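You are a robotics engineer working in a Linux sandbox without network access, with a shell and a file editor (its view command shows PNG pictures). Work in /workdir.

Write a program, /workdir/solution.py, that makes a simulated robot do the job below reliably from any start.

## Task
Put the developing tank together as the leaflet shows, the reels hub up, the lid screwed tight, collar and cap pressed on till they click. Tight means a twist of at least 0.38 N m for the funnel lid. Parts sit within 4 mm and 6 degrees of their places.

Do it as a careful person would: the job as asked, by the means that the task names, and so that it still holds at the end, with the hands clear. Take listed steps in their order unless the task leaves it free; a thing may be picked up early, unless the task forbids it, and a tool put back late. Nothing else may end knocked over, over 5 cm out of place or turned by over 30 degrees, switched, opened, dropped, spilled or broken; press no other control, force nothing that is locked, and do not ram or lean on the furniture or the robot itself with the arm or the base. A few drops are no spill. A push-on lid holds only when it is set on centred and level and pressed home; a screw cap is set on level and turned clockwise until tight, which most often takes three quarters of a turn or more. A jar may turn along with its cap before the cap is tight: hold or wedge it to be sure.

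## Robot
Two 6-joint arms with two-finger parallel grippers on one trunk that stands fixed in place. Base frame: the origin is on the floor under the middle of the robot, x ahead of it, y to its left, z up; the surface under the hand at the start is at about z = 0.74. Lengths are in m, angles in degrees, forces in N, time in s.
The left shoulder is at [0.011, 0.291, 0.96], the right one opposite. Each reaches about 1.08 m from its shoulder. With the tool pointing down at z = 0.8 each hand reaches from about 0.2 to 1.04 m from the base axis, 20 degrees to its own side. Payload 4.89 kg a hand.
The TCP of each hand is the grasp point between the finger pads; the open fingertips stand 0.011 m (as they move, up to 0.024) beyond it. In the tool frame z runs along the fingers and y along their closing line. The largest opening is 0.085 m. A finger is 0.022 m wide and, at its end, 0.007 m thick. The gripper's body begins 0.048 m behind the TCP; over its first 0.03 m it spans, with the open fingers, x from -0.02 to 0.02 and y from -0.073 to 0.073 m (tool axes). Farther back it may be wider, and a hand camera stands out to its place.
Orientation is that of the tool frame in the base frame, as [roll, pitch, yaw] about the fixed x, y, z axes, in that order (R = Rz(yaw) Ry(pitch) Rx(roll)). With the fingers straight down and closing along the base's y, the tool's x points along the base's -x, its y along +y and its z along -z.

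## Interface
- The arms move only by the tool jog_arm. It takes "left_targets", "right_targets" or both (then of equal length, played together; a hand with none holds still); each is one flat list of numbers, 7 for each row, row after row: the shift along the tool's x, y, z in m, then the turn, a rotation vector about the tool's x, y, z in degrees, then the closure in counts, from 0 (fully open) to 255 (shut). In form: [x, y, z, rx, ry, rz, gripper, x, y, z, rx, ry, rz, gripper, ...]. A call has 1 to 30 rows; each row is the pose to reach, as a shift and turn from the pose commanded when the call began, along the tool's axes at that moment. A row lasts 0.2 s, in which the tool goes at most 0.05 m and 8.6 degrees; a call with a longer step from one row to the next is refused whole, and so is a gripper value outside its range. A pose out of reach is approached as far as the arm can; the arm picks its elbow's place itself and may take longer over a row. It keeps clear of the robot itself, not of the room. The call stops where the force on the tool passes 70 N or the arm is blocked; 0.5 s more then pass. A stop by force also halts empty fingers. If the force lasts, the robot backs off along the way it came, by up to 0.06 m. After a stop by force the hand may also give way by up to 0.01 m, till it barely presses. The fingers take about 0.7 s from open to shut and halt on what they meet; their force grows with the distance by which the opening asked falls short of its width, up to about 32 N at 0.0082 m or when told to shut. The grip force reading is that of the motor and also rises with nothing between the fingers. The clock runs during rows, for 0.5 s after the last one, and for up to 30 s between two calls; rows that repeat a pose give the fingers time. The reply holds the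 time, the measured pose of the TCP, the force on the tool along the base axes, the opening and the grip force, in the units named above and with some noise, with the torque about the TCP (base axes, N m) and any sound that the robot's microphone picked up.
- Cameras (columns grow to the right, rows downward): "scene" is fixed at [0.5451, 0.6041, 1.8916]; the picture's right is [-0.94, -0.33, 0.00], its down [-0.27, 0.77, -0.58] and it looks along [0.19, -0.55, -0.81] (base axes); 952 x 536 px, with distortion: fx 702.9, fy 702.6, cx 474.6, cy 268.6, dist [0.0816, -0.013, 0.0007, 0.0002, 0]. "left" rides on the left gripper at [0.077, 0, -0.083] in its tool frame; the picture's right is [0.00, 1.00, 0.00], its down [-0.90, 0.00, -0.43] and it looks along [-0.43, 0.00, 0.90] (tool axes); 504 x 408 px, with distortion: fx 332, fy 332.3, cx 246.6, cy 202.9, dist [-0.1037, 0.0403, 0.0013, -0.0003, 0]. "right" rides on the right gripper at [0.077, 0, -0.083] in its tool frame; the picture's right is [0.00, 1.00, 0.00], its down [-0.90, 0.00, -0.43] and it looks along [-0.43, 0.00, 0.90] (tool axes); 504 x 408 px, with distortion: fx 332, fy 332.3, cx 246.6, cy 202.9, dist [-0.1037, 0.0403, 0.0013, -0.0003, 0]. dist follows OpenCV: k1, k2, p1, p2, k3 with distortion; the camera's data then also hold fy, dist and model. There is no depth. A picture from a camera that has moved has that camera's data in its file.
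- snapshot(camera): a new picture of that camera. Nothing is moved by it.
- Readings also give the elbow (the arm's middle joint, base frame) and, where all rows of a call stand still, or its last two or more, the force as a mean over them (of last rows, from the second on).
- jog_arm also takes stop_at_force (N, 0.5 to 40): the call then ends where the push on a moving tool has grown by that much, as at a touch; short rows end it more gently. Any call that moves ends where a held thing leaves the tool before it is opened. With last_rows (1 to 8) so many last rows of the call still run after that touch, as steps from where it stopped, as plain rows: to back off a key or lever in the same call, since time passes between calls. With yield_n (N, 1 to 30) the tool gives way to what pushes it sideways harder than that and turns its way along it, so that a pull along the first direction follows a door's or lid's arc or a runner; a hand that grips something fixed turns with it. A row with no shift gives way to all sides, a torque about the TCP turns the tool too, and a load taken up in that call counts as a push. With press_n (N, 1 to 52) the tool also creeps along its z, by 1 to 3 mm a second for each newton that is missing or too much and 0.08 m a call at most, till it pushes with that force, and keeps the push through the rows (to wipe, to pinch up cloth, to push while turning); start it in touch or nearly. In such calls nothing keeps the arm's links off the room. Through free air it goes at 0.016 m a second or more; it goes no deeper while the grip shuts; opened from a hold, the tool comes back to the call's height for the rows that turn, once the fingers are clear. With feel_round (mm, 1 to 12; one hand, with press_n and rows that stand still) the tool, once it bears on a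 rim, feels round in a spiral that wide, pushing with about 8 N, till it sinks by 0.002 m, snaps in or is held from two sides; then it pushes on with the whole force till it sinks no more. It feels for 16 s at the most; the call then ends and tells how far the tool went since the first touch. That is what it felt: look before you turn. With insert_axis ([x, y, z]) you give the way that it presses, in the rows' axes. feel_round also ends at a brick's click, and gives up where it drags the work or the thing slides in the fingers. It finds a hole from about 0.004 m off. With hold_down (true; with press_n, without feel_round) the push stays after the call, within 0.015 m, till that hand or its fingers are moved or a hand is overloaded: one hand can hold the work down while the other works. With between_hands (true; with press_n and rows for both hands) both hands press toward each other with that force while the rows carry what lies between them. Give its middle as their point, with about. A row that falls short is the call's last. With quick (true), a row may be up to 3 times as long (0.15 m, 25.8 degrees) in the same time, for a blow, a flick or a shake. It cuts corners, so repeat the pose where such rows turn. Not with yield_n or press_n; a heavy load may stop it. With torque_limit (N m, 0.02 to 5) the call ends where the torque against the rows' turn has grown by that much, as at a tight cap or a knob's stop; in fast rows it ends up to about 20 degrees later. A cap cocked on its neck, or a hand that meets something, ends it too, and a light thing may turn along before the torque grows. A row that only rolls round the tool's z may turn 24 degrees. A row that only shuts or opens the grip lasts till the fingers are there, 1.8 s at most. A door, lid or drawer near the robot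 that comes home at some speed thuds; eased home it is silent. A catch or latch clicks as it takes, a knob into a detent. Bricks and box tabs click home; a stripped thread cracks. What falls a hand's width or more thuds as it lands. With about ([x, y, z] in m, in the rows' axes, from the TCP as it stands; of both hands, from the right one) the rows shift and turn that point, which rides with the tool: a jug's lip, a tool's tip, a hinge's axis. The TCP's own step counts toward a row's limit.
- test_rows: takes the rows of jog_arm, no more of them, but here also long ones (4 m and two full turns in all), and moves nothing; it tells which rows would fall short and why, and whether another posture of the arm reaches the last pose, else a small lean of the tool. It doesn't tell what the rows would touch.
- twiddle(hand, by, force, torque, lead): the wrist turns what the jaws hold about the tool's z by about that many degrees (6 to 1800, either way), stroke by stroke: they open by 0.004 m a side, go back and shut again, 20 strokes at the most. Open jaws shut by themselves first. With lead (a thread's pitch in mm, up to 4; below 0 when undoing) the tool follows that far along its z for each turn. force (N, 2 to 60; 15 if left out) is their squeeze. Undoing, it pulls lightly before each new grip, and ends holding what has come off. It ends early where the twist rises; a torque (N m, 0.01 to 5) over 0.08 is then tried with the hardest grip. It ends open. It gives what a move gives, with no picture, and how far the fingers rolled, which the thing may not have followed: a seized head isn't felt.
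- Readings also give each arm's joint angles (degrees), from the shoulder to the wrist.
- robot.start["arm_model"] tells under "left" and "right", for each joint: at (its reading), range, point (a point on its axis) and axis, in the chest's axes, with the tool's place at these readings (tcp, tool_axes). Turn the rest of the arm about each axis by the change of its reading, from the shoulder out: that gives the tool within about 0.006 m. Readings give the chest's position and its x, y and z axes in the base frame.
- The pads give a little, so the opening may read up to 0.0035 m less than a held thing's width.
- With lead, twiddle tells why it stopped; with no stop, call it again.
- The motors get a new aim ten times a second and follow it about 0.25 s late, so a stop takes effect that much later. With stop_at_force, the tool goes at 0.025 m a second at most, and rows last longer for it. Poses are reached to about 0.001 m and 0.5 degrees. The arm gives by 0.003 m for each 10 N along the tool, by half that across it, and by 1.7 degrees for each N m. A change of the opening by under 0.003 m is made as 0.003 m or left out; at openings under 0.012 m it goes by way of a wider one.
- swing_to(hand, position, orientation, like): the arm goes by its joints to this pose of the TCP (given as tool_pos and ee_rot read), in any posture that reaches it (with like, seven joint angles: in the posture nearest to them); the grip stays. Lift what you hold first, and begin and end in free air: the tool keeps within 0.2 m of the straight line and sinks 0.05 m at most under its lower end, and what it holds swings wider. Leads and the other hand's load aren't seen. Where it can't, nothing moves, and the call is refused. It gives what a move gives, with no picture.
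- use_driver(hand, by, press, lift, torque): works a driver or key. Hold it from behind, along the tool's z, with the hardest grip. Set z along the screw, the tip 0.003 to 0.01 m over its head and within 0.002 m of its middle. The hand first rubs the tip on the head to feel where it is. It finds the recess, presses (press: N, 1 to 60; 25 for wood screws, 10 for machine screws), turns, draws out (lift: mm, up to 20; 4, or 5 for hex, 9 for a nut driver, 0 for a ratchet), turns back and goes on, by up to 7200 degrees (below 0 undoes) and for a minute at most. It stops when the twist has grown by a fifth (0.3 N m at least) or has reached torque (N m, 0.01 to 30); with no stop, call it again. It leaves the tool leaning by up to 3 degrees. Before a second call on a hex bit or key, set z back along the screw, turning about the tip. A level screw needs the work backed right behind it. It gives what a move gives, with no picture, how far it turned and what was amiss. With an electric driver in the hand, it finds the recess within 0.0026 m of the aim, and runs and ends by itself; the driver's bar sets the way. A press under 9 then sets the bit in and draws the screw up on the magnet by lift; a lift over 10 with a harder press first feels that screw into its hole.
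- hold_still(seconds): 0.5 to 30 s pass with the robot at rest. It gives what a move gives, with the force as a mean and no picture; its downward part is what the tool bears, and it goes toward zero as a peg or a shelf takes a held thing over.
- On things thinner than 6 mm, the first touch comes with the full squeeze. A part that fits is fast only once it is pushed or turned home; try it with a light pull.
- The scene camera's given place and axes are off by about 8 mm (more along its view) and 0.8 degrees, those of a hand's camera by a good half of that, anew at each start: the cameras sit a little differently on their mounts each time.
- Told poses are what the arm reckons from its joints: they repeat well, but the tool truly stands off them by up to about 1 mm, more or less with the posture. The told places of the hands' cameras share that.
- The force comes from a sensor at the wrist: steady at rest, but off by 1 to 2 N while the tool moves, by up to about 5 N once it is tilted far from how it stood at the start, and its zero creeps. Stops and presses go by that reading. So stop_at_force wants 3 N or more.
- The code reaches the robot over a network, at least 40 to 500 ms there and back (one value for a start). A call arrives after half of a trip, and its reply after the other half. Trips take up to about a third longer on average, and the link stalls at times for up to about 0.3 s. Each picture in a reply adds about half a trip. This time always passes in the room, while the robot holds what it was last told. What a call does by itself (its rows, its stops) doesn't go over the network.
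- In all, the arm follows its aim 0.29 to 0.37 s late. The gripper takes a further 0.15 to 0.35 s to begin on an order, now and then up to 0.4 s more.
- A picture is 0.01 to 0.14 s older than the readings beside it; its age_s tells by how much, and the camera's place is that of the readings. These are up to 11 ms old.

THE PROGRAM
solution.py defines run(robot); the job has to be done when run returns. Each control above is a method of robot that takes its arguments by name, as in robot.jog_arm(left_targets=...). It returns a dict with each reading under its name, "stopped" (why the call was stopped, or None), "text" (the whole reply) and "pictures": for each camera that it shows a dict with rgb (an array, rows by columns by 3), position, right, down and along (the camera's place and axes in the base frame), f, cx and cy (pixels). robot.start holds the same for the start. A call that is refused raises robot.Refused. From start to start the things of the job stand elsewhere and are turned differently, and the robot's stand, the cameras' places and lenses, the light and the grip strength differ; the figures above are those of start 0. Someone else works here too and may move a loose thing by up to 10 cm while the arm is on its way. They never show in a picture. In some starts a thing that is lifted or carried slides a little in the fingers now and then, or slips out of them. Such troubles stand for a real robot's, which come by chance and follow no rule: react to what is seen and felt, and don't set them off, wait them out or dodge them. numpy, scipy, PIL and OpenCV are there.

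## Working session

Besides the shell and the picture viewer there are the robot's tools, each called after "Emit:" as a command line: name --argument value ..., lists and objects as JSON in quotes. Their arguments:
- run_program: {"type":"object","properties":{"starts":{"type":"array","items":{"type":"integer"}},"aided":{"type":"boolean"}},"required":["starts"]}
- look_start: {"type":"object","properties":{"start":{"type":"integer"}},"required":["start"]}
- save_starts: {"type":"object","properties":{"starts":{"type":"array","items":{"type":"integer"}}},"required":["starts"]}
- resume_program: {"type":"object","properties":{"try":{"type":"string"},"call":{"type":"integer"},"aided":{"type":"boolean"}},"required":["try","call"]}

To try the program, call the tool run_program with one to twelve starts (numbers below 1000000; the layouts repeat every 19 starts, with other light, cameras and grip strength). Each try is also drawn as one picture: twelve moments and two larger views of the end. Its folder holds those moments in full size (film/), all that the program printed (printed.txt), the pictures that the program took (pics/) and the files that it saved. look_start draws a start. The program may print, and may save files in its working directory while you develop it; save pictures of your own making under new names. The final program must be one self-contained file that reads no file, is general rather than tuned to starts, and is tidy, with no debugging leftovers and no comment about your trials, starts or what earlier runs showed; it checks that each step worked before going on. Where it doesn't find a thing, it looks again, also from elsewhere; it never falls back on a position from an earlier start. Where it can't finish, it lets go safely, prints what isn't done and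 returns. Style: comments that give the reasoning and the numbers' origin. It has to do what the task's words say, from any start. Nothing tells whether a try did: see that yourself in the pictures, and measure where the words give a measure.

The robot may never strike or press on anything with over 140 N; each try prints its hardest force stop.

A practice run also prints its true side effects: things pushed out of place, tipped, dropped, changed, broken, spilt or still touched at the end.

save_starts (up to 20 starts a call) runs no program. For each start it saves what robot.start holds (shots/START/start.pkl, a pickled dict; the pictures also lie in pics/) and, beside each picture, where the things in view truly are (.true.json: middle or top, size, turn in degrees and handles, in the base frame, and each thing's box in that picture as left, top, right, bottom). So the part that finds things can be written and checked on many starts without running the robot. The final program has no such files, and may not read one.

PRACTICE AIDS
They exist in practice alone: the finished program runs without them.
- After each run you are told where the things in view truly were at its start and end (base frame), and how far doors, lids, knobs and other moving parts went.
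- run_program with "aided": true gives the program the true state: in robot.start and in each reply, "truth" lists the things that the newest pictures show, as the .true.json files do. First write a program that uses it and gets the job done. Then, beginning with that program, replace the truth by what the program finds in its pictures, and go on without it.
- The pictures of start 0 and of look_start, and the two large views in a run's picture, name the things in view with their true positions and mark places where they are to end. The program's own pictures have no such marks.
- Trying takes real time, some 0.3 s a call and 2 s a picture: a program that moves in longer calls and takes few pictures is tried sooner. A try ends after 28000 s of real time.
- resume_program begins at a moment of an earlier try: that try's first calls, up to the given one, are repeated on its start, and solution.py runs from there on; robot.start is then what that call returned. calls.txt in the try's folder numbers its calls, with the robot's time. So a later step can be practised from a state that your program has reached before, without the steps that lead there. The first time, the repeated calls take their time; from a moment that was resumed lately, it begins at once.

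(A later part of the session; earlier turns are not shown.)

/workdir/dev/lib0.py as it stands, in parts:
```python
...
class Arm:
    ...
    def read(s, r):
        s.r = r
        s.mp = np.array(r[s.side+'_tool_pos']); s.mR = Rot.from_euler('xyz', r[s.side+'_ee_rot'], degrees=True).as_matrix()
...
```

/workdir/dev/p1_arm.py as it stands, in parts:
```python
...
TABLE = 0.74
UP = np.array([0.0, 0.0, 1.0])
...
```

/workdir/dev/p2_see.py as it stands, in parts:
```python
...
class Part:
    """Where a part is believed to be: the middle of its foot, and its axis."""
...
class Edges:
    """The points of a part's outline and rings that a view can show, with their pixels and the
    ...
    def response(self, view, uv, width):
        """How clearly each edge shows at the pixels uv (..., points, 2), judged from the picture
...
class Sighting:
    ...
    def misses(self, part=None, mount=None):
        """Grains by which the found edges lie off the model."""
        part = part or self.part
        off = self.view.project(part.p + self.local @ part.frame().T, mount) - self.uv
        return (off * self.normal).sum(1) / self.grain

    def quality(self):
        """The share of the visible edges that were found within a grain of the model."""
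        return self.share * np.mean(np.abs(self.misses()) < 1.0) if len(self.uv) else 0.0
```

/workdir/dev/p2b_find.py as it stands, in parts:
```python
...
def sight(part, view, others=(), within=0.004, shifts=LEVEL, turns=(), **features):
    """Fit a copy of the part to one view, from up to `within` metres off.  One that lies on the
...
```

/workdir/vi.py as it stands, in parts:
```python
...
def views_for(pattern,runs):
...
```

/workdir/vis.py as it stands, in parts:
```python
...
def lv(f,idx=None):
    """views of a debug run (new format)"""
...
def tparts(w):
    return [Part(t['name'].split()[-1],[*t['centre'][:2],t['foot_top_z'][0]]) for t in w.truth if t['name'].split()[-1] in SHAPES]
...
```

```bash
cd /workdir && cat dev/p5_job.py dev/dbg.py build.py lg.sh vis.py vi.py t9.py
```

```text
# ---------------------------------------------------------------------------------- the job

class Step:
    """One step of the leaflet.  All heights are those of the part's foot over the table: seat is
    where it ends, release where the fingers let go, and touches where it may first meet something.
    opening frees the part without touching the tank."""

    def __init__(self, kind, seat, release, touches, opening):
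        self.kind, self.seat, self.release, self.touches, self.opening = kind, seat, release, touches, opening
        self.grip = GRIPS[kind]
        self.hover = 0.012 + (0.176 if kind in ("rod", "cap") else 0.146)    # over the lid's neck or the rim


# The gripper's links would meet the tank's rim before the first reel is down, and the fingers
# don't fit into the lid's neck with the rod: these two slide the rest of the way, guided.
STEPS = [Step("column", 0.004, 0.004, [0.012, 0.004], 0.04),
         Step("reel", 0.008, 0.060, [0.146, 0.138], 0.043),
         Step("reel", 0.062, 0.062, [0.146, 0.138, 0.062], 0.043),
         Step("collar", 0.116, 0.118, [0.138, 0.118], 0.046),
         Step("lid", 0.132, 0.135, [0.146, 0.135], 0.07),
         Step("rod", 0.105, 0.126, [0.176, 0.15, 0.14], 0.03),
         Step("cap", 0.164, 0.1655, [0.176, 0.1655], 0.075)]
TIGHT = 0.5     # N m: a third over the 0.38 asked, and under the 0.7 at which the fingers slip
HOLD_DOWN = 50  # N: so pressed, the tank holds on the table up to about 0.65 N m
GIVE = 0.0005   # m by which the arm and the fingers give for each N along the tool
WOUND = 160     # degrees of the wrist's last joint, from which its whole range is left for screwing


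class Job(Bench):

    def serves(self, arm, step, place):
        """Whether an arm reaches over a tank at this place with the step's part upright."""
        height = TABLE + step.hover + step.grip.tip + tip_length(step.grip.width)
        return arm.links(pose((*place[:2], height), 0))[1] <= 0.988

    def fetch(self, step):
        """Get the step's part upright into a hand that reaches the tank, and return that arm."""
        for arm in self.arms:
            if arm.load:
                if arm.load.kind == step.kind and abs(upright_pitch(arm.load.axis)) < 5 and self.serves(arm, step, self.tank.p):
                    return arm
                self.put_away(arm)
        if not any(self.serves(arm, step, self.tank.p) for arm in self.arms):
            start = self.tank.p[:2]
            self.relay(self.tank, lambda places: -3 * np.linalg.norm(places - start, axis=1),
                       lambda there, _: any(self.serves(arm, STEPS[0], there.p + [0.008, 0, 0]) for arm in self.arms))
        arms = [arm for arm in self.arms if self.serves(arm, step, self.tank.p)]

        def ways(part, room):
            return [(cost - 0.2 * (arm in self.busy), yaw, arm, part)
                    for arm in arms for cost, yaw, _ in room.grasps(arm, part, step.grip, [0])[:1]]

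        def worth(places):
            reach = np.min([np.linalg.norm(places - arm.base[:2], axis=1) for arm in arms], axis=0)
            return -0.3 * np.linalg.norm(places - part.p[:2], axis=1) - 10 * np.maximum(reach - 0.87, 0)

        for _ in range(3):
            parts = [p for p in self.loose if p.kind == step.kind]
            direct = [way for part in parts if part.upright() for way in ways(part, self.room(part))]
            if direct:
                _, yaw, arm, part = min(direct, key=lambda way: way[0])
                self.pick(arm, part, yaw, 0)
                return arm
            part = min(parts, key=lambda p: np.linalg.norm(p.p - self.tank.p))
            self.relay(part, worth, ways)
        raise Setback("no hand reaches both the " + step.kind + " and the tank")

    def yaw_for(self, arm, roll):
        """The yaw over the tank at which the wrist's last joint stands at this angle."""
        return roll - arm.links(pose((*self.tank.p[:2], 0.95), 0))[2]

    def aim_at_tank(self, arm, step):
        """Look past the load at the tank, and return the pose that holds it over its place.  The
        tank shows best 85 mm to one side and 40 mm towards the camera."""
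        looks = []
        for roll in [WOUND] if step.kind == "lid" else range(-150, 151, 15):
            yaw = self.yaw_for(arm, roll)
            for side in (1, -1):
                foot = self.tank.p + UP * (step.hover + 0.03) - tool_axes(yaw, 0) @ [0.04, side * 0.085, 0]
                looks.append(self.carrying(arm.load, foot, yaw))
        look = min(looks, key=lambda q: abs(q[3] - arm.plan[3]) + 1e4 * max(arm.links(q)[1] - 0.992, 0))
        self.travel(arm, Room.within_reach(arm, look))
        view = self.spot(arm, self.tank)
        centre = self.tank.p
        if step.kind in ("reel", "collar"):
            column = self.fitted[0]
            seen = sight(column, view, self.besides(column), outline=False)
            note('column top', (seen.part.p - column.p) * 1e3, (seen.part.p - self.tank.p) * 1e3, round(seen.shown, 2), round(seen.quality(), 2))
            if seen.shown > 0.5 and seen.quality() > 0.6:
                column.p = seen.part.p
            centre = column.p
        return self.carrying(arm.load, np.r_[centre[:2], TABLE + step.hover], look[3])

    def insert(self, arm, step):
        """Bring the load to its place; the fingers stay on it."""
        over = self.aim_at_tank(arm, step)
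        if not arm.reaches(over) or abs(over[4]) > 5:
            raise Setback("the " + step.kind + " has to be gripped anew")
        arm.follow([Room.within_reach(arm, q) for q in between(arm.plan, over + [0, 0, 0.015, 0, 0], 0.02)] + [over])
        arm.rest, arm.heard = (arm.force[2], arm.torque[2]), ""
        slides = step.release > step.seat + 0.005
        if not self.lower(arm, step.touches, step.release - (0 if slides else 0.004), step.release + (0.006 if step.kind == "column" else 0.003)):
            arm.follow([over + [0, 0, 0.005, 0, 0]])
            raise Setback("the " + step.kind + " caught on the way in")
        self.fitted.append(self.unload(arm, step.seat))

    def ease(self, arm):
        """Draw the hand up till it no longer presses."""
        for _ in range(4):
            if arm.force[2] - arm.rest[0] > 3:
                arm.rise(GIVE * (arm.force[2] - arm.rest[0] - 1))

    def press_home(self, arm, part, step):
        """Press a part on with the fingertips till it clicks; they straddle the column's top."""
        top = TABLE + step.release + part.shape.height + (0.003 if part.kind == "cap" else 0)
        for force in (35, 50):
            if "snap" not in arm.heard:
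                arm.follow([pose((*part.p[:2], top + 0.004 + tip_length(0.03)), arm.plan[3])])
                arm.grip(0.03)
                arm.jog([arm.aim] * 8, press_n=force)
                note('pressed', part.kind, round(arm.p[2] - tip_length(0.03) - top, 4), arm.heard)
                self.ease(arm)
                arm.grip(0.036)
        if "snap" not in arm.heard:
            raise Setback("the " + part.kind + " didn't click")

    def screw(self, arm, lid):
        """Turn the lid clockwise about its own axis.  The hand presses the tank onto the table, so
        that it can't turn along: lightly while the thread takes, then hard."""
        held = arm.own(Part("lid", np.r_[lid.p[:2], arm.p[2] - 0.04]))

        def turn_by(angle, pace, force, **limit):
            if arm.force[2] - arm.rest[0] < 0.8 * force:
                arm.jog([arm.aim] * 6, press_n=force)
            foot, angle = held.moved(*arm.aim).p, min(angle, arm.links(arm.pose)[2] + 168)
            path = [self.carrying(held, foot, arm.pose[3] - a) for a in np.linspace(0, angle, int(angle / pace) + 2)[1:]]
            arm.jog([(q[:3], tool_axes(q[3], q[4])) for q in path], press_n=force, **limit)
            return arm.torque[2] - arm.rest[1]

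        twist, seated = turn_by(45, 7.5, 12), False
        for _ in range(16):
            if arm.links(arm.pose)[2] < -160:
                self.regrip(arm, held)
            if not seated:
                twist = turn_by(170, 6, HOLD_DOWN, torque_limit=0.12)
                seated = bool(arm.stopped) or twist > 0.2
                continue
            # Past the seat the twist grows by 0.027 N m a degree.  A stop by torque comes late and
            # turns the hand back, so the rest goes in steps, with a reading after each.
            twist = turn_by(np.clip((TIGHT + 0.04 - twist) / 0.027, 2, 6), 2, HOLD_DOWN)
            if twist >= TIGHT:
                note('tight', twist)
                return
        raise GiveUp("the lid didn't come tight")

    def regrip(self, arm, held):
        """Let go of the lid, wind the wrist back and take it again."""
        self.ease(arm)
        foot = held.moved(arm.p, arm.R).p + 0.001 * UP
        arm.grip(0.06)
        arm.follow([self.carrying(held, foot, yaw) for yaw in np.linspace(arm.pose[3], self.yaw_for(arm, WOUND), 45)])
        arm.grip(0)

    def inspect(self, arm, part, step):
        """Draw the hand out and check the part's seat in a picture."""
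        arm.rise(max(TABLE + 0.205, part.p[2] + part.shape.height + 0.06) - arm.plan[2])
        view, mark = self.look(arm), self.mark(self.tank)
        tank = sight(mark, view, self.besides(mark))
        seen = sight(part, view, self.besides(part), outline=part.kind != "column")
        full = sight(part, view, self.besides(part), shifts=np.eye(3), outline=part.kind != "column")
        note('inspect', part.kind, 'tank', (tank.part.p - mark.p) * 1e3, round(tank.shown, 2), round(tank.quality(), 2), 'part', (seen.part.p - tank.part.p) * 1e3, round(seen.shown, 2), round(seen.quality(), 2), 'full', (full.part.p - part.p) * 1e3, round(full.quality(), 2))
        note_truth()
        if tank.shown > 0.3 and tank.quality() > 0.6:
            self.place_by_mark(self.tank, tank.part)
        if seen.shown > 0.3 and seen.quality() > 0.6 and part is not mark:
            part.p = seen.part.p

    def fit(self, step):
        arm = self.fetch(step)
        self.insert(arm, step)
        part = self.fitted[-1]
        try:
            if step.kind == "lid":
                self.screw(arm, part)
        finally:
            self.ease(arm)
            arm.grip(step.opening)
        if step.kind in ("collar", "cap"):
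            self.press_home(arm, part, step)
        self.inspect(arm, part, step)

    def do(self, step):
        for _ in range(8):
            try:
                for arm in self.arms:
                    if arm.dropped():
                        self.retrieve(arm)
                self.fit(step)
                return
            except Setback as trouble:
                print("Trying again:", trouble)
                note('SETBACK', trouble)
                if len(self.fitted) > STEPS.index(step):
                    break
        raise GiveUp("the " + step.kind + " could not be fitted")


def run(robot):
    job = Job(robot)
    try:
        job.survey()
        for step in STEPS:
            note('STEP', step.kind)
            job.do(step)
        print("The tank is put together.")
    except (GiveUp, Setback) as trouble:
        print("Not finished:", trouble)
    for arm in job.arms:
        job.park(arm)
    finish_debug(job)

import pickle
np.set_printoptions(precision=2, suppress=True, linewidth=200)
LOG = open('log.txt', 'a', buffering=1)
KEPT, TRUTH, CALLS, SEEN = [], [], [0], {}
def note(*a): print(*a, file=LOG)
def log(a, o):
    note('    #%d' % CALLS[0], a.side[0], '%.4f %.4f %.4f %.1f %.1f' % tuple(a.pose), 'F', a.force, 'T', a.torque, 'op', a.opening, o or '', short(a.stopped or ''), a.heard)
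class Spy:
    def __init__(s, robot): s.r = robot; s.start = robot.start; s.Refused = robot.Refused
    def __getattr__(s, name):
        def call(**k):
            r = getattr(s.r, name)(**k); CALLS[0] += 1
            if name == 'snapshot':
                s.pic = r['pictures'][k['camera']]; TRUTH[:] = r.get('truth') or []
                for t in TRUTH:
                    n = t['name'].split()[-1]; c = np.array(t['centre']); old = SEEN.setdefault(n, [])
                    if old and min(np.linalg.norm(c - o) for o in old) > .004 and (t['foot_top_z'][0] < .7425 or t['tilt'] > 5) and (n != 'reel' or len(old) > 1): note('  MOVED', n, c.tolist(), 'tilt', t['tilt'], 'from', min(old, key=lambda o: np.linalg.norm(c - o)).tolist())
                    old.append(c)
            return r
        return call
def keep_view(view, arm):
    KEPT.append(dict(side=arm.side, pic=arm.robot.pic, p=arm.p, R=arm.R, opening=arm.opening, truth=list(TRUTH), mount=arm.mount.copy(), call=CALLS[0],
                     at=arm.camera_at, axes=arm.camera_axes, load=arm.load and (arm.load.kind, arm.load.p, arm.load.axis)))
    note('    view', len(KEPT) - 1, '#%d' % CALLS[0])
def truth_error(part):
    c = part.p + part.axis * (part.shape.height + .002) / 2
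    t = [t for t in TRUTH if t['name'].split()[-1] == part.kind]
    if not t: return ''
    t = min(t, key=lambda t: np.linalg.norm(t['centre'] - c))
    return 'ERR %s tilt %s' % ((c - t['centre']) * 1e3, t['tilt'])
def note_truth():
    T = [t for t in TRUTH if t['name'].split()[-1] == 'tank']
    if T: note('  truth', [(t['name'].split()[-1], list(((np.array(t['centre']) - T[0]['centre'])[:2] * 1e3).round().astype(int).tolist()), t['foot_top_z'][0], t['tilt']) for t in TRUTH if np.linalg.norm((np.array(t['centre']) - T[0]['centre'])[:2]) < .04])
def finish_debug(job):
    pickle.dump(KEPT, open('views.pkl', 'wb')); np.save('ground.npy', job.ground)
def short(t): return t.replace('stopped in ', '').replace('the force on the tool changed by as much as was asked', 'touch').split('; the commanded')[0][:150]
import sys,re
P=['p1_arm','p2_see','p2b_find','p3_plan','p4_bench','p5_job']
src=[open(f'/workdir/dev/{p}.py').read() for p in P]
if 'final' in sys.argv:
    s=''.join(src)
    s=''.join(l for l in s.splitlines(True) if not re.match(r'\s+(note|log|keep_view|note_truth|finish_debug)\(',l))
else:
    s=src[0]+open('/workdir/dev/dbg.py').read()+''.join(src[1:])
    s=s.replace('job = Job(robot)','job = Job(Spy(robot))')
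    s=s.replace('def run(robot):','def run(robot):\n    try:\n        run0(robot)\n    finally:\n        pickle.dump(KEPT, open("views.pkl", "wb"))\n\n\ndef run0(robot):')
    for a in sys.argv[1:]: s+=open(a).read()
open('/workdir/solution.py','w').write(s)
compile(s,'s','exec'); print(len(s.splitlines()),'lines')
#!/bin/bash
# lg.sh run [from-pattern] [n] [all]
f=runs/$1/log.txt; grep -v "^    view " $f | awk -v p="${2:-STEP}" '$0~p{f=1} f' | { if [ -z "$4" ]; then grep -v -E "^    #.*op [0-9.]+ (\{'stop_at_force': 5.0\})? *(snap)? *$"; else cat; fi; } | sed -e "s/{'stop_at_force': \([0-9.]*\)}/saf\1/" -e 's/  */ /g' | cut -c1-200 | head -${3:-200}
import pickle, json, numpy as np, cv2
exec(open('/workdir/dev/p1_arm.py').read()); exec(open('/workdir/dev/p2_see.py').read())
exec(open('/workdir/dev/p2b_find.py').read())
np.set_printoptions(precision=4,suppress=True,linewidth=200)
def truthparts(s):
    t={}
    for c in ('scene','left','right'):
        for x in json.load(open(f'/workdir/shots/{s%19}/pics/000_{c}.true.json'))['things']: t[(x['name'],tuple(x['centre']))]=x
    return [Part(x['name'].split()[-1],[*x['centre'][:2],TABLE]) for x in t.values() if x['name'].split()[-1] in SHAPES and 'leaflet' not in x['name']]
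def draw(view,parts,sights=(),scale=2,gamma=.7):
    im=(np.clip(view.rgb*.8,0,1)**gamma*255).astype(np.uint8); im=np.where(view.free[...,None]>0,im,im//2+np.array([0,0,90],np.uint8))
    im=cv2.resize(im,None,fx=scale,fy=scale,interpolation=cv2.INTER_CUBIC)
    for p in parts:
        e=Edges(p,view,[o for o in parts if o is not p])
        for u in e.uv: cv2.circle(im,tuple(np.clip(np.round((u+.5)*scale-.5),-9999,9999).astype(int)),1,(0,255,0),-1)
    for s in sights:
        if s.view is view:
            for u in s.uv: cv2.circle(im,tuple(np.round((u+.5)*scale-.5).astype(int)),1,(255,0,255),-1)
    return im
def save(ims,cols=2,f='/workdir/v/a.png'):
    h=max(i.shape[0] for i in ims); w=max(i.shape[1] for i in ims)
    W=np.zeros((h*((len(ims)+cols-1)//cols),w*cols,3),np.uint8)
    for k,i in enumerate(ims): W[k//cols*h:k//cols*h+i.shape[0],k%cols*w:k%cols*w+i.shape[1]]=i
    cv2.imwrite(f,W[...,::-1])
class FakeRobot: pass
def loadviews(f):
    st=int(f.split('start')[1].split('/')[0]); rb=FakeRobot(); rb.start=pickle.load(open(f'/workdir/shots/{st%19}/start.pkl','rb'))
    arms={k:Arm(rb,k) for k in ('left','right')}
    vs=[]
    for v in pickle.load(open(f,'rb')):
        a=arms[v['side']]; a.p,a.R,a.opening=v['p'],v['R'],v['opening']
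        w=View(v['pic'],a); w.side=v['side']; w.truth=v.get('truth'); w.pic=v['pic']; vs.append(w)
    return vs,{k:a.mount for k,a in arms.items()}
def lv(f,idx=None):
    """views of a debug run (new format)"""
    class A: pass
    out=[]
    for i,v in enumerate(pickle.load(open(f if f.endswith('pkl') else f'/workdir/runs/{f}/views.pkl','rb'))):
        if idx is not None and i not in idx: out.append(None); continue
        a=A(); a.mount,a.opening,a.p,a.R,a.camera_at,a.camera_axes=v['mount'],v['opening'],v['p'],v['R'],v['at'],v['axes']
        w=View(v['pic'],a); w.truth=v['truth']; w.pic=v['pic']; w.call=v['call']; w.load=v['load'] and Part(*v['load']).moved(a.p,a.R); out.append(w)
    return out
def tparts(w):
    return [Part(t['name'].split()[-1],[*t['centre'][:2],t['foot_top_z'][0]]) for t in w.truth if t['name'].split()[-1] in SHAPES]
def raw(w,scale=1.25,gamma=.6,text=''):
    im=cv2.resize((np.clip(w.rgb*.8,0,1)**gamma*255).astype(np.uint8),None,fx=scale,fy=scale,interpolation=cv2.INTER_CUBIC)
    cv2.putText(im,text,(4,16),0,.5,(255,255,0),1); return im
if __name__=="__main__" and "vis.py" in __import__("sys").argv[0]:
    import sys
    idx=[int(a) for a in sys.argv[2].split(',')]; V=lv(sys.argv[1],idx); sc=float(sys.argv[3]) if len(sys.argv)>3 else 1.25
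    save([raw(V[i],sc,text=f'{i} #{V[i].call}') for i in idx],cols=int(sys.argv[4]) if len(sys.argv)>4 else 3)
import re,glob,sys
def views_for(pattern,runs):
    out=[]
    for d in sorted(glob.glob(f'/workdir/runs/{runs}')):
        last=None
        for l in open(d+'/log.txt'):
            if l.startswith('    view'): last=int(l.split()[1])
            elif re.search(pattern,l): out.append((d.split('/')[-1],last,l.strip()))
    return out
import sys
exec(open('vis.py').read().split("if __name__")[0])
run=sys.argv[1]; items=[a.split(':') for a in sys.argv[2:]]
V=lv(run,[int(i) for i,_ in items]); ims=[]
for i,k in items:
    w=V[int(i)]; P=tparts(w); p=[q for q in P if q.kind==k][0]
    if w.load and w.load.kind!=k: w.free=w.uncovered([w.load])
    s=sight(p,w,[q for q in P if q is not p]); m=s.misses()
    print(i,k,(s.part.p-p.p)*1e3,round(s.shown,2),round(s.share,2),round(s.quality(),2))
    loc=np.c_[np.hypot(*s.local[:,:2].T),s.local[:,2]].round(4)
    for key in sorted({tuple(l) for l in loc}):
        sel=(loc==key).all(1)
        if sel.sum()>3: print('    ',key,sel.sum(),np.median(m[sel]).round(2),m[sel].std().round(2))
    ims.append(draw(w,[s.part],[s],gamma=.6))
save(ims)
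```

```bash
cd /workdir && cp -r dev dev_bak2 && python3 build.py
```

```text
1334 lines
```

Emit:
run_program --starts '[13,14]'

```text
start 13: the program ran to its end; ended at 372 s after 192 calls; force stops 0; side effects: none; picture: runs/018_start13/film.png
truly, at the start (base frame, m): developing tank middle [0.923, 0.195, 0.813], turned -170.0 degrees; centre column middle [0.778, 0.138, 0.807], turned 78.0 degrees; film reel middle [0.877, 0.422, 0.767], turned -136.0 degrees; film reel middle [0.705, 0.378, 0.767], turned 151.0 degrees; stirring rod middle [0.83, -0.367, 0.773], turned 21.0 degrees; reel collar middle [0.76, -0.019, 0.746], turned -44.0 degrees; funnel lid middle [0.907, 0.015, 0.762], turned -149.0 degrees; tank cap middle [0.836, -0.185, 0.748], turned -119.0 degrees; rod holder middle [0.77, -0.29, 0.755], turned -90.0 degrees
truly, at the end (base frame, m): developing tank middle [0.885, 0.251, 0.813], turned -162.0 degrees; funnel lid middle [0.885, 0.251, 0.894], turned 116.0 degrees; tank cap middle [0.885, 0.251, 0.912], turned -122.0 degrees
Trying again: the tank wasn't where it had been
The tank is put together.

start 14: the program ran to its end; ended at 367 s after 162 calls; force stops 0; side effects: none; picture: runs/018_start14/film.png
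truly, at the start (base frame, m): developing tank middle [0.882, -0.048, 0.813], turned -179.0 degrees; centre column middle [0.837, 0.066, 0.807], turned -76.0 degrees; film reel middle [0.918, 0.327, 0.767], turned 115.0 degrees; film reel middle [0.733, -0.041, 0.767], turned 93.0 degrees; stirring rod middle [0.893, -0.353, 0.773], turned -39.0 degrees; reel collar middle [0.948, 0.188, 0.746], turned -141.0 degrees; funnel lid middle [0.914, -0.239, 0.762], turned 97.0 degrees; tank cap middle [0.685, -0.156, 0.748], turned -20.0 degrees; rod holder middle [0.77, -0.39, 0.755], turned -90.0 degrees
truly, at the end (base frame, m): developing tank middle [0.719, 0.109, 0.813], turned -173.0 degrees; centre column middle [0.718, 0.109, 0.811], turned -70.0 degrees; film reel middle [0.718, 0.109, 0.775], turned 117.0 degrees; film reel middle [0.718, 0.109, 0.829], turned 99.0 degrees; reel collar middle [0.718, 0.109, 0.863], turned -150.0 degrees; funnel lid middle [0.719, 0.109, 0.894], turned 34.0 degrees; tank cap middle [0.719, 0.109, 0.912], turned -20.0 degrees; rod holder middle [0.77, -0.39, 0.755], turned -90.0 degrees
The tank is put together.
```

View /workdir/runs/018_start14/film.png

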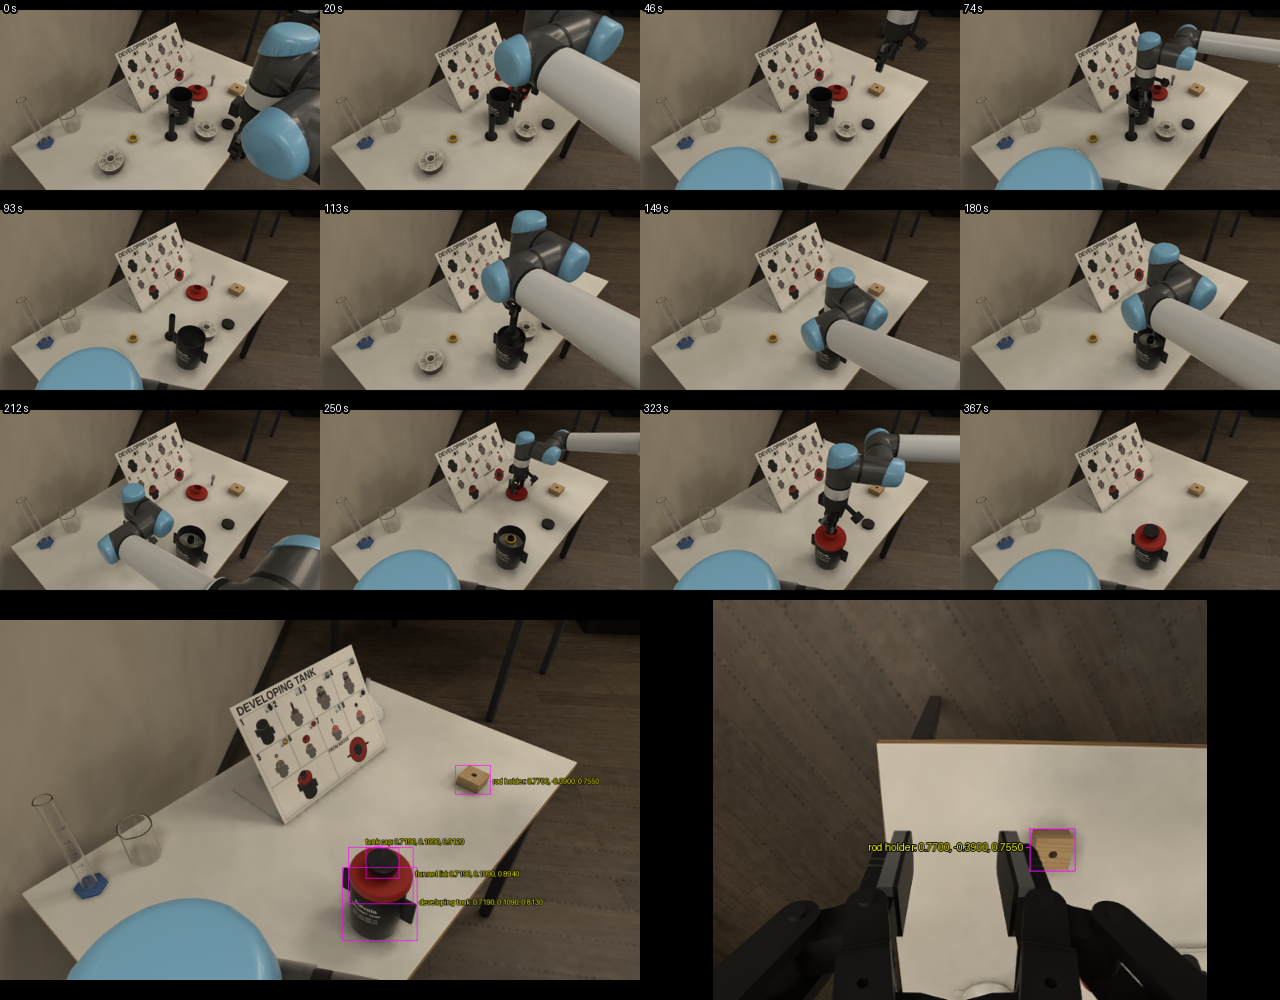

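```bash
cd /workdir && ./lg.sh 018_start14 STEP 140
```

```text
STEP column
relay tank right 45 0 0 [0.72 0.11]
spot tank [ 0.99 -0.06 0. ] 0.79 0.89 
gripped tank 0.0052 [-0.41 0.9 0. ] 0.33 0.78 
bias [ 0.18 0. -0.32] [-0.07 -0. 0. ]
load tank 0.0052 [-0.01 -0. -1.06] tilt 0.0 0.32 1.0 was 
 now 
 #32 r 0.6810 0.1421 0.8857 45.1 0.1 F [ 0.1 -0.1 0.4] T [0.07 0.02 0. ] op 0.0052 saf4.0 row 6 (right hand): touch 
lowered tank 0.0012 0.005 [ 0.1 -0.1 0.4]
spot column [-0.44 -0.24 0. ] 1.0 0.91 
gripped column 0.024 [ 0.18 -0.55 0. ] 0.73 0.79 
bias [ 0.21 0. -0.17] [-0.09 -0. -0. ]
load column 0.024 [-0.12 0. 0.11] tilt 0.1 0.71 0.83 was 
 now 
spot tank [-1.25 -0.59 0. ] 1.0 0.94 
 #45 l 0.7155 0.1076 0.8762 0.1 -0.2 F [ 0.4 -0.3 0.5] T [0.04 0.04 0.01] op 0.024 saf4.0 row 13 (left hand): touch 
lowered column 0.004 0.01 [ 0.4 -0.3 0.5]
inspect column tank [0.56 0.43 0. ] 0.75 0.88 part [-0.65 -0.27 4. ] 1.0 1.0 full [-2.15 0.18 3.59] 1.0
STEP reel
spot reel [0.17 0.25 0. ] 1.0 0.91 
gripped reel 0.0332 [-0.31 -0.22 0. ] 0.62 0.88 
bias [-0.18 0. -0.09] [ 0.2 -0. -0. ]
load reel 0.0332 [-0.1 0. 0.07] tilt 0.1 0.62 0.83 was 
 now 
spot tank [-0.42 -0.18 0. ] 0.73 0.96 
column top [ 0.43 -0.1 0. ] [-0.22 -0.37 4. ] 1.0 1.0
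 #58 l 0.7151 0.1070 0.8687 0.1 -0.1 F [ 0.6 -0.2 0. ] T [0.04 0.09 0.02] op 0.0332 saf4.0 
lowered reel 0.06 0.063 [ 0.6 -0.2 0. ]
inspect reel tank [0.66 0.29 0. ] 0.76 0.92 part [-4.67 -3.14 8. ] 0.62 0.37 full [-3.57 -2.48 0.18] 0.38
STEP reel
spot reel [-0.2 -0.12 0. ] 1.0 0.89 
gripped reel 0.0328 [-0.23 0.12 0. ] 0.61 0.88 
bias [ 0.11 -0. -0.1 ] [-0.12 -0. 0. ]
load reel 0.0328 [-0.02 -0. 0.03] tilt 0.0 0.61 0.85 was 
 now 
spot tank [-0.58 0.02 0. ] 0.74 0.9 
column top [ 0.32 -0.17 0. ] [ 0.1 -0.53 4. ] 1.0 1.0
 #71 l 0.7160 0.1068 0.8697 60.3 0.1 F [ 0.3 -0.6 0.6] T [ 0.07 -0.01 0.01] op 0.0328 saf4.0 row 17 (left hand): touch 
lowered reel 0.0619 0.065 [ 0.3 -0.6 0.6]
inspect reel tank [0.18 0.04 0. ] 0.76 0.94 part [ 0.15 -1.28 62. ] 0.84 0.85 full [ 0.38 0.16 -1.7 ] 0.87
STEP collar
relay collar left 0 10 10 [0.88 0.22]
spot collar [-0.13 -0.07 0. ] 1.0 0.94 
gripped collar 0.0368 [-0.43 -0.12 0. ] 0.68 0.99 
bias [ 0.27 -0. -0.03] [-1.25 0. 0.2 ]
load collar 0.0368 [-0.06 0. 0.07] tilt 0.3 0.69 1.0 was 
 now 
 #84 l 0.8811 0.2169 0.7668 -14.9 9.4 F [ 0.3 -0.3 0.8] T [0.02 0.02 0.01] op 0.0368 saf4.0 row 6 (left hand): touch 
lowered collar -0.0002 0.005 [ 0.3 -0.3 0.8]
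spot collar [0.5 0.18 0. ] 1.0 0.92 
gripped collar 0.0376 [-0.64 -0.02 0. ] 0.71 0.97 
bias [ 0.15 -0. -0.04] [-0.67 0. -0. ]
load collar 0.0376 [-0.11 -0. 0.11] tilt 0.5 0.71 1.0 was 
 now 
spot tank [-0.04 -0.16 0. ] 0.8 0.89 
column top [-0.42 -0.21 0. ] [-0.32 -0.74 4. ] 1.0 1.0
 #96 l 0.7161 0.1067 0.8838 0.0 -0.4 F [-0.1 -0.2 1.1] T [ 0.04 -0.01 0.03] op 0.0376 saf4.0 row 12 (left hand): touch 
lowered collar 0.1177 0.121 [-0.1 -0.2 1.1]
 #100 l 0.7170 0.1057 0.8921 0.0 0.7 F [-2.3 0.2 33.8] T [0.22 0.09 0.01] op 0.0308 {'press_n': 35} snap
pressed collar -0.003 snap
 #102 l 0.7160 0.1054 0.9068 0.0 0.4 F [ 0. -0.2 -0.8] T [0.02 0.01 0.01] op 0.0304 row 1 (left hand): the held thing left the tool snap
inspect collar tank [0.27 0.02 0. ] 0.75 1.0 part [ 0.31 -0.71 116. ] 0.8 0.76 full [-0.04 0.06 2.84] 0.8
STEP lid
spot lid [ 0.31 -0.31 0. ] 1.0 0.96 
gripped lid 0.0476 [ 0. -0.32 0. ] 0.75 0.81 
bias [ 0.04 -0. 0.08] [-0.06 0. -0. ]
load lid 0.0476 [ 0.2 -0. 0.04] tilt -0.3 0.74 0.81 was 
 now 
spot tank [-0.82 0.28 0. ] 0.69 0.85 
 #117 r 0.7150 0.1070 0.9155 189.9 -0.0 F [-1.6 0.3 1.1] T [-0.07 -0.15 -0.01] op 0.0476 saf4.0 row 12 (right hand): touch 
lowered lid 0.1353 0.138 [-1.6 0.3 1.1]
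 #118 r 0.7156 0.1073 0.9152 189.9 -0.1 F [-0.3 0.2 10.6] T [-0.11 0.05 -0.03] op 0.0476 {'press_n': 12} 
 #119 r 0.7157 0.1076 0.9147 144.9 -0.0 F [ 1.3 1.6 10.2] T [-0.18 0.2 0.08] op 0.0476 {'press_n': 12} 
 #120 r 0.7161 0.1078 0.9139 144.6 -0.2 F [-4.4 -1.8 49.1] T [-0.47 0.32 0.01] op 0.0476 {'press_n': 50} 
 #121 r 0.7169 0.1080 0.9121 -25.0 0.2 F [-3.8 -2. 48.5] T [-0.48 0.44 0.1 ] op 0.0476 {'press_n': 50, 'torque_limit': 0.12} 
 #122 r 0.7190 0.1079 0.9118 -61.1 -0.0 F [0.5 1.1 1.4] T [-0.23 -0.05 0.01] op 0.0476 {'press_n': 50, 'torque_limit': 0.12} row 8 (right hand): the torque grew by the amount asked 
 #123 r 0.7187 0.1084 0.9116 -60.9 0.0 F [-2.1 -1. 47.1] T [-0.51 0.57 -0.01] op 0.0476 {'press_n': 50} 
 #124 r 0.7188 0.1088 0.9114 -65.6 0.0 F [-3.8 -3.9 49.8] T [-0.39 0.67 0.55] op 0.0476 {'press_n': 50} 
tight 0.55
inspect lid tank [3.24 1.04 0. ] 1.0 0.95 part [0. 0. 0.] 1.0 0.95 full [ 3.26 1. -0.09] 0.95
STEP rod
spot rod [ 0.6 -0.58 0. ] 1.0 0.72 
gripped rod 0.0188 [-0.01 -0.32 0. ] 0.57 0.58 
bias [ 0. -0. 0.06] [ 0. -0. 0.]
load rod 0.0188 [ 0. -0. -0.13] tilt 0.0 0.57 0.98 was 
 now 
spot lid [0.7 0.62 0. ] 1.0 0.97 
 #139 r 0.7195 0.1097 0.9428 -0.3 -0.0 F [-0.2 0.7 0.1] T [-0.08 -0.02 0.01] op 0.0188 saf4.0 
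lowered rod 0.1259 0.129 [-0.2 0.7 0.1]
inspect rod tank [-0.05 -0.17 0. ] 0.8 0.99 part [ -2.58 -3.73 -27. ] 0.54 0.1 full [-0.33 -4.56 -8.99] 0.13
STEP cap
spot cap [ 1.02 -0.2 0. ] 1.0 0.98 
gripped cap 0.056 [-0.23 -0.21 0. ] 0.64 0.98 
bias [ 0.55 -0. -0.55] [-2.5 0. -0.05]
load cap 0.056 [ 0.17 -0. -0.26] tilt -0.7 0.62 1.0 was 
 now 
spot lid [-0.37 0.98 0. ] 1.0 0.86 
 #152 r 0.7192 0.1092 0.9298 -0.4 0.6 F [ 0.1 -0.1 1.4] T [0.01 0.04 0.02] op 0.056 saf4.0 row 12 (right hand): touch 
lowered cap 0.1662 0.1685 [ 0.1 -0.1 1.4]
 #156 r 0.7192 0.1100 0.9414 -0.4 0.6 F [-3.8 -1.7 33.5] T [-0.3 0.25 0.02] op 0.0368 {'press_n': 35} snap
pressed cap -0.0045 snap
 #158 r 0.7188 0.1095 0.9573 -0.4 0.6 F [ 0.2 1. -0.3] T [-0.14 0.01 -0.02] op 0.0304 row 1 (right hand): the held thing left the tool snap
inspect cap tank [ 0.64 -1.07 0. ] 0.43 0.98 part [ 0.07 -0. 32. ] 0.82 0.36 full [ 0.07 -0.42 0.09] 0.36
```

```bash
cd /workdir && for d in runs/01[2-8]_*; do [ -f $d/log.txt ] && grep -H -B3 "SETBACK.*slipped" $d/log.txt | grep -v "view" | sed -e 's/runs\///' -e 's/\/log.txt//' -e 's/  */ /g' | cut -c1-170; done | head -70; ls runs | tr '\n' ' '
```

```text
017_start0-bias [ 0.25 0. -0.29] [-0.11 0. -0. ]
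017_start0- #40 r 0.8360 -0.1076 0.8929 -0.3 0.2 F [ 0.4 -0.6 -0.4] T [ 0.08 0.06 -0.02] op 0.0244 
017_start0- #41 r 0.7872 -0.2906 1.0616 6.2 -0.0 F [ 0.5 -0.4 0.4] T [0.04 0.08 0. ] op 0.0 row 10 (right hand): the held thing left the tool thud
017_start0:SETBACK the column slipped out of the fingers
017_start16-bias [ 0.17 -0. -0.11] [-0.23 -0. -0. ]
017_start16- #115 r 0.9085 -0.1912 0.7998 -0.0 -0.0 F [ 0. 0.2 -0.9] T [-0.01 0. -0.02] op 0.0479 
017_start16- #116 r 0.8126 -0.0128 0.8129 -0.0 -0.0 F [-0.6 0.7 0.4] T [-0.08 -0.08 -0.01] op 0.0 row 10 (right hand): the held thing left the tool 
017_start16:SETBACK the lid slipped out of the fingers
017_start2- now ERR [-0.43 1.32 -0.47] tilt 0
017_start2-spot tank [-0.75 1.47 0. ] 1.0 0.98 ERR [-1.24 0.76 -0.35] tilt 0
017_start2- #44 l 0.8386 0.4360 1.0507 -47.4 0.1 F [-0.5 0.1 -0.3] T [ 0. -0.09 -0.01] op 0.0 row 4 (left hand): the held thing left the tool thud
017_start2:SETBACK the column slipped out of the fingers
--
017_start2-bias [-0. 0. 0.05] [-0. 0. 0.]
017_start2- #173 l 0.7752 -0.0733 0.8362 0.1 -0.1 F [-0.3 0.3 -0.9] T [-0.06 -0.06 -0.02] op 0.0189 
017_start2- #174 l 0.8497 0.2246 1.0341 -2.0 -0.2 F [-0.8 -0.3 0.1] T [ 0.04 -0.15 0. ] op 0.0 row 15 (left hand): the held thing left the tool thud
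017_start2:SETBACK the rod slipped out of the fingers
--
017_start2-bias [-0.2 -0. 0.34] [0. 0. 0.]
017_start2- #204 l 0.8373 0.2354 0.7893 80.5 -30.3 F [-1.5 -0.2 -0.4] T [-0.02 -0.18 0.05] op 0.0192 thud
017_start2- #205 l 0.8358 0.2312 0.8880 80.3 -25.8 F [-1.3 0.2 0.2] T [-0.02 -0.17 0.04] op 0.0 row 5 (left hand): the held thing left the tool thud
017_start2:SETBACK the rod slipped out of the fingers
017_start6-bias [0.1 0. 0.02] [-0.11 0. 0. ]
017_start6- #56 l 0.8678 0.3164 0.8281 -0.0 0.1 F [ 0.3 0.2 -0.5] T [-0.03 0.06 -0.01] op 0.0333 
017_start6- #57 l 0.8581 0.2781 0.9959 0.1 -0.0 F [ 0.7 0.4 -1. ] T [-0.06 0.09 0. ] op 0.0 row 7 (left hand): the held thing left the tool thud
017_start6:SETBACK the reel slipped out of the fingers
002_start0 003_start10 004_start8 005_start8 006_start8 007_start8 008_start8 009_start8 010_start8 011_start0 011_start12 011_start15 011_start17 011_start18 011_start4 012_start8 013_start0 013_start11 013_start12 013_start15 013_start17 013_start18 013_start3 013_start4 013_start5 013_start6 013_start8 013_start9 014_start18 014_start8 015_start0 015_start8 016_start0 016_start1 016_start16 016_start8 017_start0 017_start1 017_start16 017_start2 017_start3 017_start4 017_start5 017_start6 017_start7 017_start8 018_start13 018_start14 
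```

```bash
cd /workdir && cat > t11.py <<'E'
import sys
exec(open('vis.py').read().split("if __name__")[0]); exec(open('vi.py').read())
SE=dict(column=.004,reel=.008,reel2=.062,collar=.116,lid=.132,rod=.105,cap=.164)
order=list(SE)
def stack(w,n):
    T=[p for p in tparts(w) if p.kind=='tank'][0]
    P=[T]+[Part(k.rstrip('2'),[*T.p[:2],TABLE+SE[k]]) for k in order[:n+1]]
    m=[p for p in P if p.kind=='lid'] or [T]
    s=sight(m[0],w,[p for p in P if p is not m[0]],.005); d=s.part.p-m[0].p
    for p in P: p.p=p.p+d
    return P
def prof(part,w,others,dz,**f):
    out=[]
    for z in dz:
        q=Part(part.kind,part.p+z*UP); e=Edges(q,w,others,**f); g=max(1,.0006*e.per_metre)
        sh=np.mgrid[-2:2.1,-2:2.1].reshape(2,-1).T*.0006*e.per_metre
        v,ok=e.response(w,e.uv+sh[:,None],g); out.append(((np.tanh(v)*ok).sum(1)/np.maximum(ok.sum(1),1)).max())
    return np.array(out)
np.set_printoptions(precision=2,suppress=True,linewidth=200)
if __name__=='__main__':
  what=sys.argv[1]; n=order.index(what)
  L=views_for('^inspect '+what.rstrip('2'),'017_*')
  if what=='reel': L=[l for l in L if ' 8. ' in l[2] or ' 8.  ]' in l[2]]
  if what=='reel2': L=[l for l in L if ' 62. ' in l[2]]
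  for run,i,l in L:
    w=lv(run,[i])[i]; P=stack(w,n); p=P[-1]; o=P[:-1]
    if what.startswith('reel'):
        print(run,prof(p,w,o,np.arange(-.006,.056,.004),rings=[(r,.0415,'deep',0) for r in (.023,.029,.035,.041)]), prof(p,w,o,[0,.01,.02],rings=[(.017,.053,'deep',-1)]))
    else:
        for R in eval(sys.argv[2]):
            s=sight(p,w,o,.002,rings=R,outline=False); s3=sight(p,w,o,.002,shifts=np.eye(3),rings=R,outline=False)
            print(run,R,(s.part.p-p.p)*1e3,round(s.shown,2),round(s.quality(),2),np.median(s.misses()).round(2),(s3.part.p-p.p)*1e3)
E
python3 t11.py reel; python3 t11.py reel2; python3 t11.py rod "[[(.0096,.065,'deep',-1)],[(.0096,.065,'red',-1)]]";  python3 t11.py cap "[[(.028,.0135,'red',-1)]]"
```

```text
017_start1 [0.22 0.22 0.17 0.02 0.23 0.34 0.35 0.08 0.04 0.05 0.02 0.08 0.1  0.08 0.05 0.01] [ 0.51 -0.02  0.03]
017_start16 [0.13 0.27 0.27 0.06 0.12 0.17 0.12 0.01 0.05 0.06 0.04 0.12 0.1  0.03 0.05 0.03] [0.45 0.14 0.08]
017_start2 [ 0.2   0.44  0.35  0.06  0.03  0.19  0.16  0.04  0.02  0.03 -0.02  0.02  0.04  0.04  0.05  0.02] [ 0.5   0.34 -0.02]
017_start3 [ 0.07  0.2   0.2  -0.01  0.14  0.24  0.2   0.02 -0.06 -0.02  0.02  0.09  0.07  0.03  0.03  0.  ] [0.27 0.06 0.07]
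017_start4 [ 0.18  0.27  0.19  0.    0.18  0.14  0.18  0.14  0.04  0.08 -0.01  0.08  0.08  0.07  0.03  0.02] [0.24 0.03 0.17]
017_start5 [ 0.14  0.21  0.13  0.17  0.26  0.27  0.2  -0.01 -0.02  0.04  0.1   0.13  0.1   0.03 -0.03  0.03] [-0.01  0.14  0.05]
017_start6 [0.19 0.26 0.24 0.07 0.15 0.25 0.2  0.02 0.   0.02 0.03 0.05 0.03 0.02 0.06 0.05] [ 0.41 -0.08  0.06]
017_start7 [ 0.32  0.32  0.17  0.13  0.17  0.25  0.18  0.01  0.02 -0.    0.01  0.06  0.05 -0.01 -0.02 -0.01] [ 0.18  0.26 -0.02]
017_start8 [ 0.16  0.28  0.23  0.1   0.05  0.29  0.22  0.13 -0.    0.    0.03 -0.01  0.03  0.01  0.    0.03] [ 0.49  0.14 -0.04]
017_start1 [ 0.5   0.82  0.75 -0.02 -0.05 -0.11  0.04 -0.01 -0.06 -0.02 -0.05 -0.02  0.02  0.02  0.02  0.06] [ 0.62 -0.2   0.01]
017_start16 [ 0.22  0.8   0.69 -0.06 -0.01 -0.05  0.03 -0.01  0.    0.01 -0.06 -0.06  0.02  0.03  0.03  0.05] [ 0.69 -0.04 -0.04]
017_start2 [-0.14  0.82  0.8   0.06 -0.06 -0.03  0.03 -0.02 -0.05 -0.02 -0.1  -0.02  0.01 -0.01 -0.01  0.13] [ 0.6   0.08 -0.02]
017_start3 [-0.02  0.81  0.74  0.04 -0.01  0.05  0.01 -0.01 -0.05  0.01 -0.01 -0.1   0.02  0.02  0.02 -0.01] [0.65 0.02 0.08]
017_start4 [-0.04  0.81  0.65 -0.06  0.02  0.12 -0.09 -0.08 -0.03  0.01  0.01 -0.1  -0.03  0.02  0.03 -0.  ] [0.79 0.04 0.05]
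017_start5 [ 0.56  0.81  0.42 -0.08 -0.06  0.03  0.07  0.02 -0.05 -0.01 -0.08  0.02  0.03 -0.01 -0.01  0.09] [ 0.58 -0.13  0.03]
017_start6 [-0.17  0.79  0.76  0.06 -0.01  0.06 -0.05 -0.08 -0.03  0.01 -0.02 -0.07  0.   -0.    0.05  0.03] [0.78 0.08 0.02]
017_start7 [ 0.46  0.83  0.68 -0.1  -0.01 -0.11  0.04 -0.05 -0.05 -0.   -0.09  0.01  0.03 -0.02 -0.02  0.12] [ 0.64 -0.22  0.  ]
017_start8 [ 0.    0.81  0.72  0.04 -0.01  0.08 -0.06 -0.06 -0.02  0.05 -0.02 -0.07  0.01  0.04  0.06 -0.02] [0.63 0.01 0.05]
017_start1 [(0.0096, 0.065, 'deep', -1)] [-1.19 -0.09  0.  ] 1.0 0.96 -0.02 [-1.    0.05  0.43]
017_start1 [(0.0096, 0.065, 'red', -1)] [-1.14  0.09  0.  ] 1.0 0.26 -0.03 [-0.9   0.37  0.67]
017_start16 [(0.0096, 0.065, 'deep', -1)] [0.39 0.79 0.  ] 1.0 0.92 0.06 [ 0.55  0.81 -0.28]
017_start16 [(0.0096, 0.065, 'red', -1)] [0.26 0.71 0.  ] 1.0 0.35 -0.02 [-0.1   0.69  0.56]
017_start2 [(0.0096, 0.065, 'deep', -1)] [-0.24 -0.21  0.  ] 1.0 0.92 0.03 [-0.31 -0.2   0.11]
017_start2 [(0.0096, 0.065, 'red', -1)] [-0.38 -0.2   0.  ] 1.0 0.33 -0.0 [-0.25 -0.21 -0.2 ]
017_start3 [(0.0096, 0.065, 'deep', -1)] [ 0.04 -0.72  0.  ] 1.0 0.93 0.01 [-0.08 -0.71  0.22]
017_start3 [(0.0096, 0.065, 'red', -1)] [-0.08 -0.63  0.  ] 1.0 0.36 0.01 [-1.52 -0.6   2.3 ]
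017_start4 [(0.0096, 0.065, 'deep', -1)] [-0.19  0.61  0.  ] 1.0 0.93 0.28 [ 0.88  1.   -2.06]
017_start4 [(0.0096, 0.065, 'red', -1)] [-0.45  0.61  0.  ] 1.0 0.47 0.02 [ 1.46  1.26 -3.27]
017_start5 [(0.0096, 0.065, 'deep', -1)] [ 1.08 -0.71  0.  ] 1.0 0.92 -0.08 [ 0.69 -0.68  0.77]
017_start5 [(0.0096, 0.065, 'red', -1)] [ 1.07 -0.64  0.  ] 1.0 0.4 -0.03 [ 0.51 -0.57  0.97]
017_start6 [(0.0096, 0.065, 'deep', -1)] [0.36 0.81 0.  ] 1.0 0.92 0.23 [ 1.34  0.68 -1.69]
017_start6 [(0.0096, 0.065, 'red', -1)] [0.06 0.81 0.  ] 1.0 0.36 0.01 [ 1.37  0.7  -1.99]
017_start7 [(0.0096, 0.065, 'deep', -1)] [ 1.   -0.02  0.  ] 1.0 0.92 0.32 [ 2.35  0.11 -2.48]
017_start7 [(0.0096, 0.065, 'red', -1)] [0.75 0.12 0.  ] 1.0 0.38 0.0 [-0.31  0.05  1.74]
017_start8 [(0.0096, 0.065, 'deep', -1)] [0.54 1.68 0.  ] 1.0 0.9 -0.12 [-0.11  1.61  1.28]
017_start8 [(0.0096, 0.065, 'red', -1)] [0.53 1.66 0.  ] 1.0 0.36 0.01 [-1.08  1.59  2.81]
017_start1 [(0.028, 0.0135, 'red', -1)] [ 0.04 -0.06  0.  ] 0.81 1.0 -0.01 [ 0.05 -0.05  0.  ]
017_start16 [(0.028, 0.0135, 'red', -1)] [0.37 0.1  0.  ] 0.86 0.98 -0.06 [0.27 0.09 0.2 ]
017_start2 [(0.028, 0.0135, 'red', -1)] [ 0.52 -0.14  0.  ] 0.82 1.0 -0.11 [ 0.28 -0.14  0.45]
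017_start3 [(0.028, 0.0135, 'red', -1)] [0.21 0.08 0.  ] 0.83 0.97 -0.16 [-0.05  0.1   0.56]
017_start4 [(0.028, 0.0135, 'red', -1)] [-0.12  0.11  0.  ] 0.79 0.98 0.25 [ 0.17  0.11 -0.67]
017_start5 [(0.028, 0.0135, 'red', -1)] [-0.14  0.01  0.  ] 0.78 1.0 0.22 [ 0.17  0.03 -0.7 ]
017_start6 [(0.028, 0.0135, 'red', -1)] [0.55 0.42 0.  ] 0.88 1.0 -0.38 [0.16 0.12 1.08]
017_start7 [(0.028, 0.0135, 'red', -1)] [ 0.09 -0.07  0.  ] 0.81 0.97 -0.06 [ 0.01 -0.08  0.17]
017_start8 [(0.028, 0.0135, 'red', -1)] [0.59 0.18 0.  ] 0.79 0.96 -0.46 [0.09 0.11 1.35]
```

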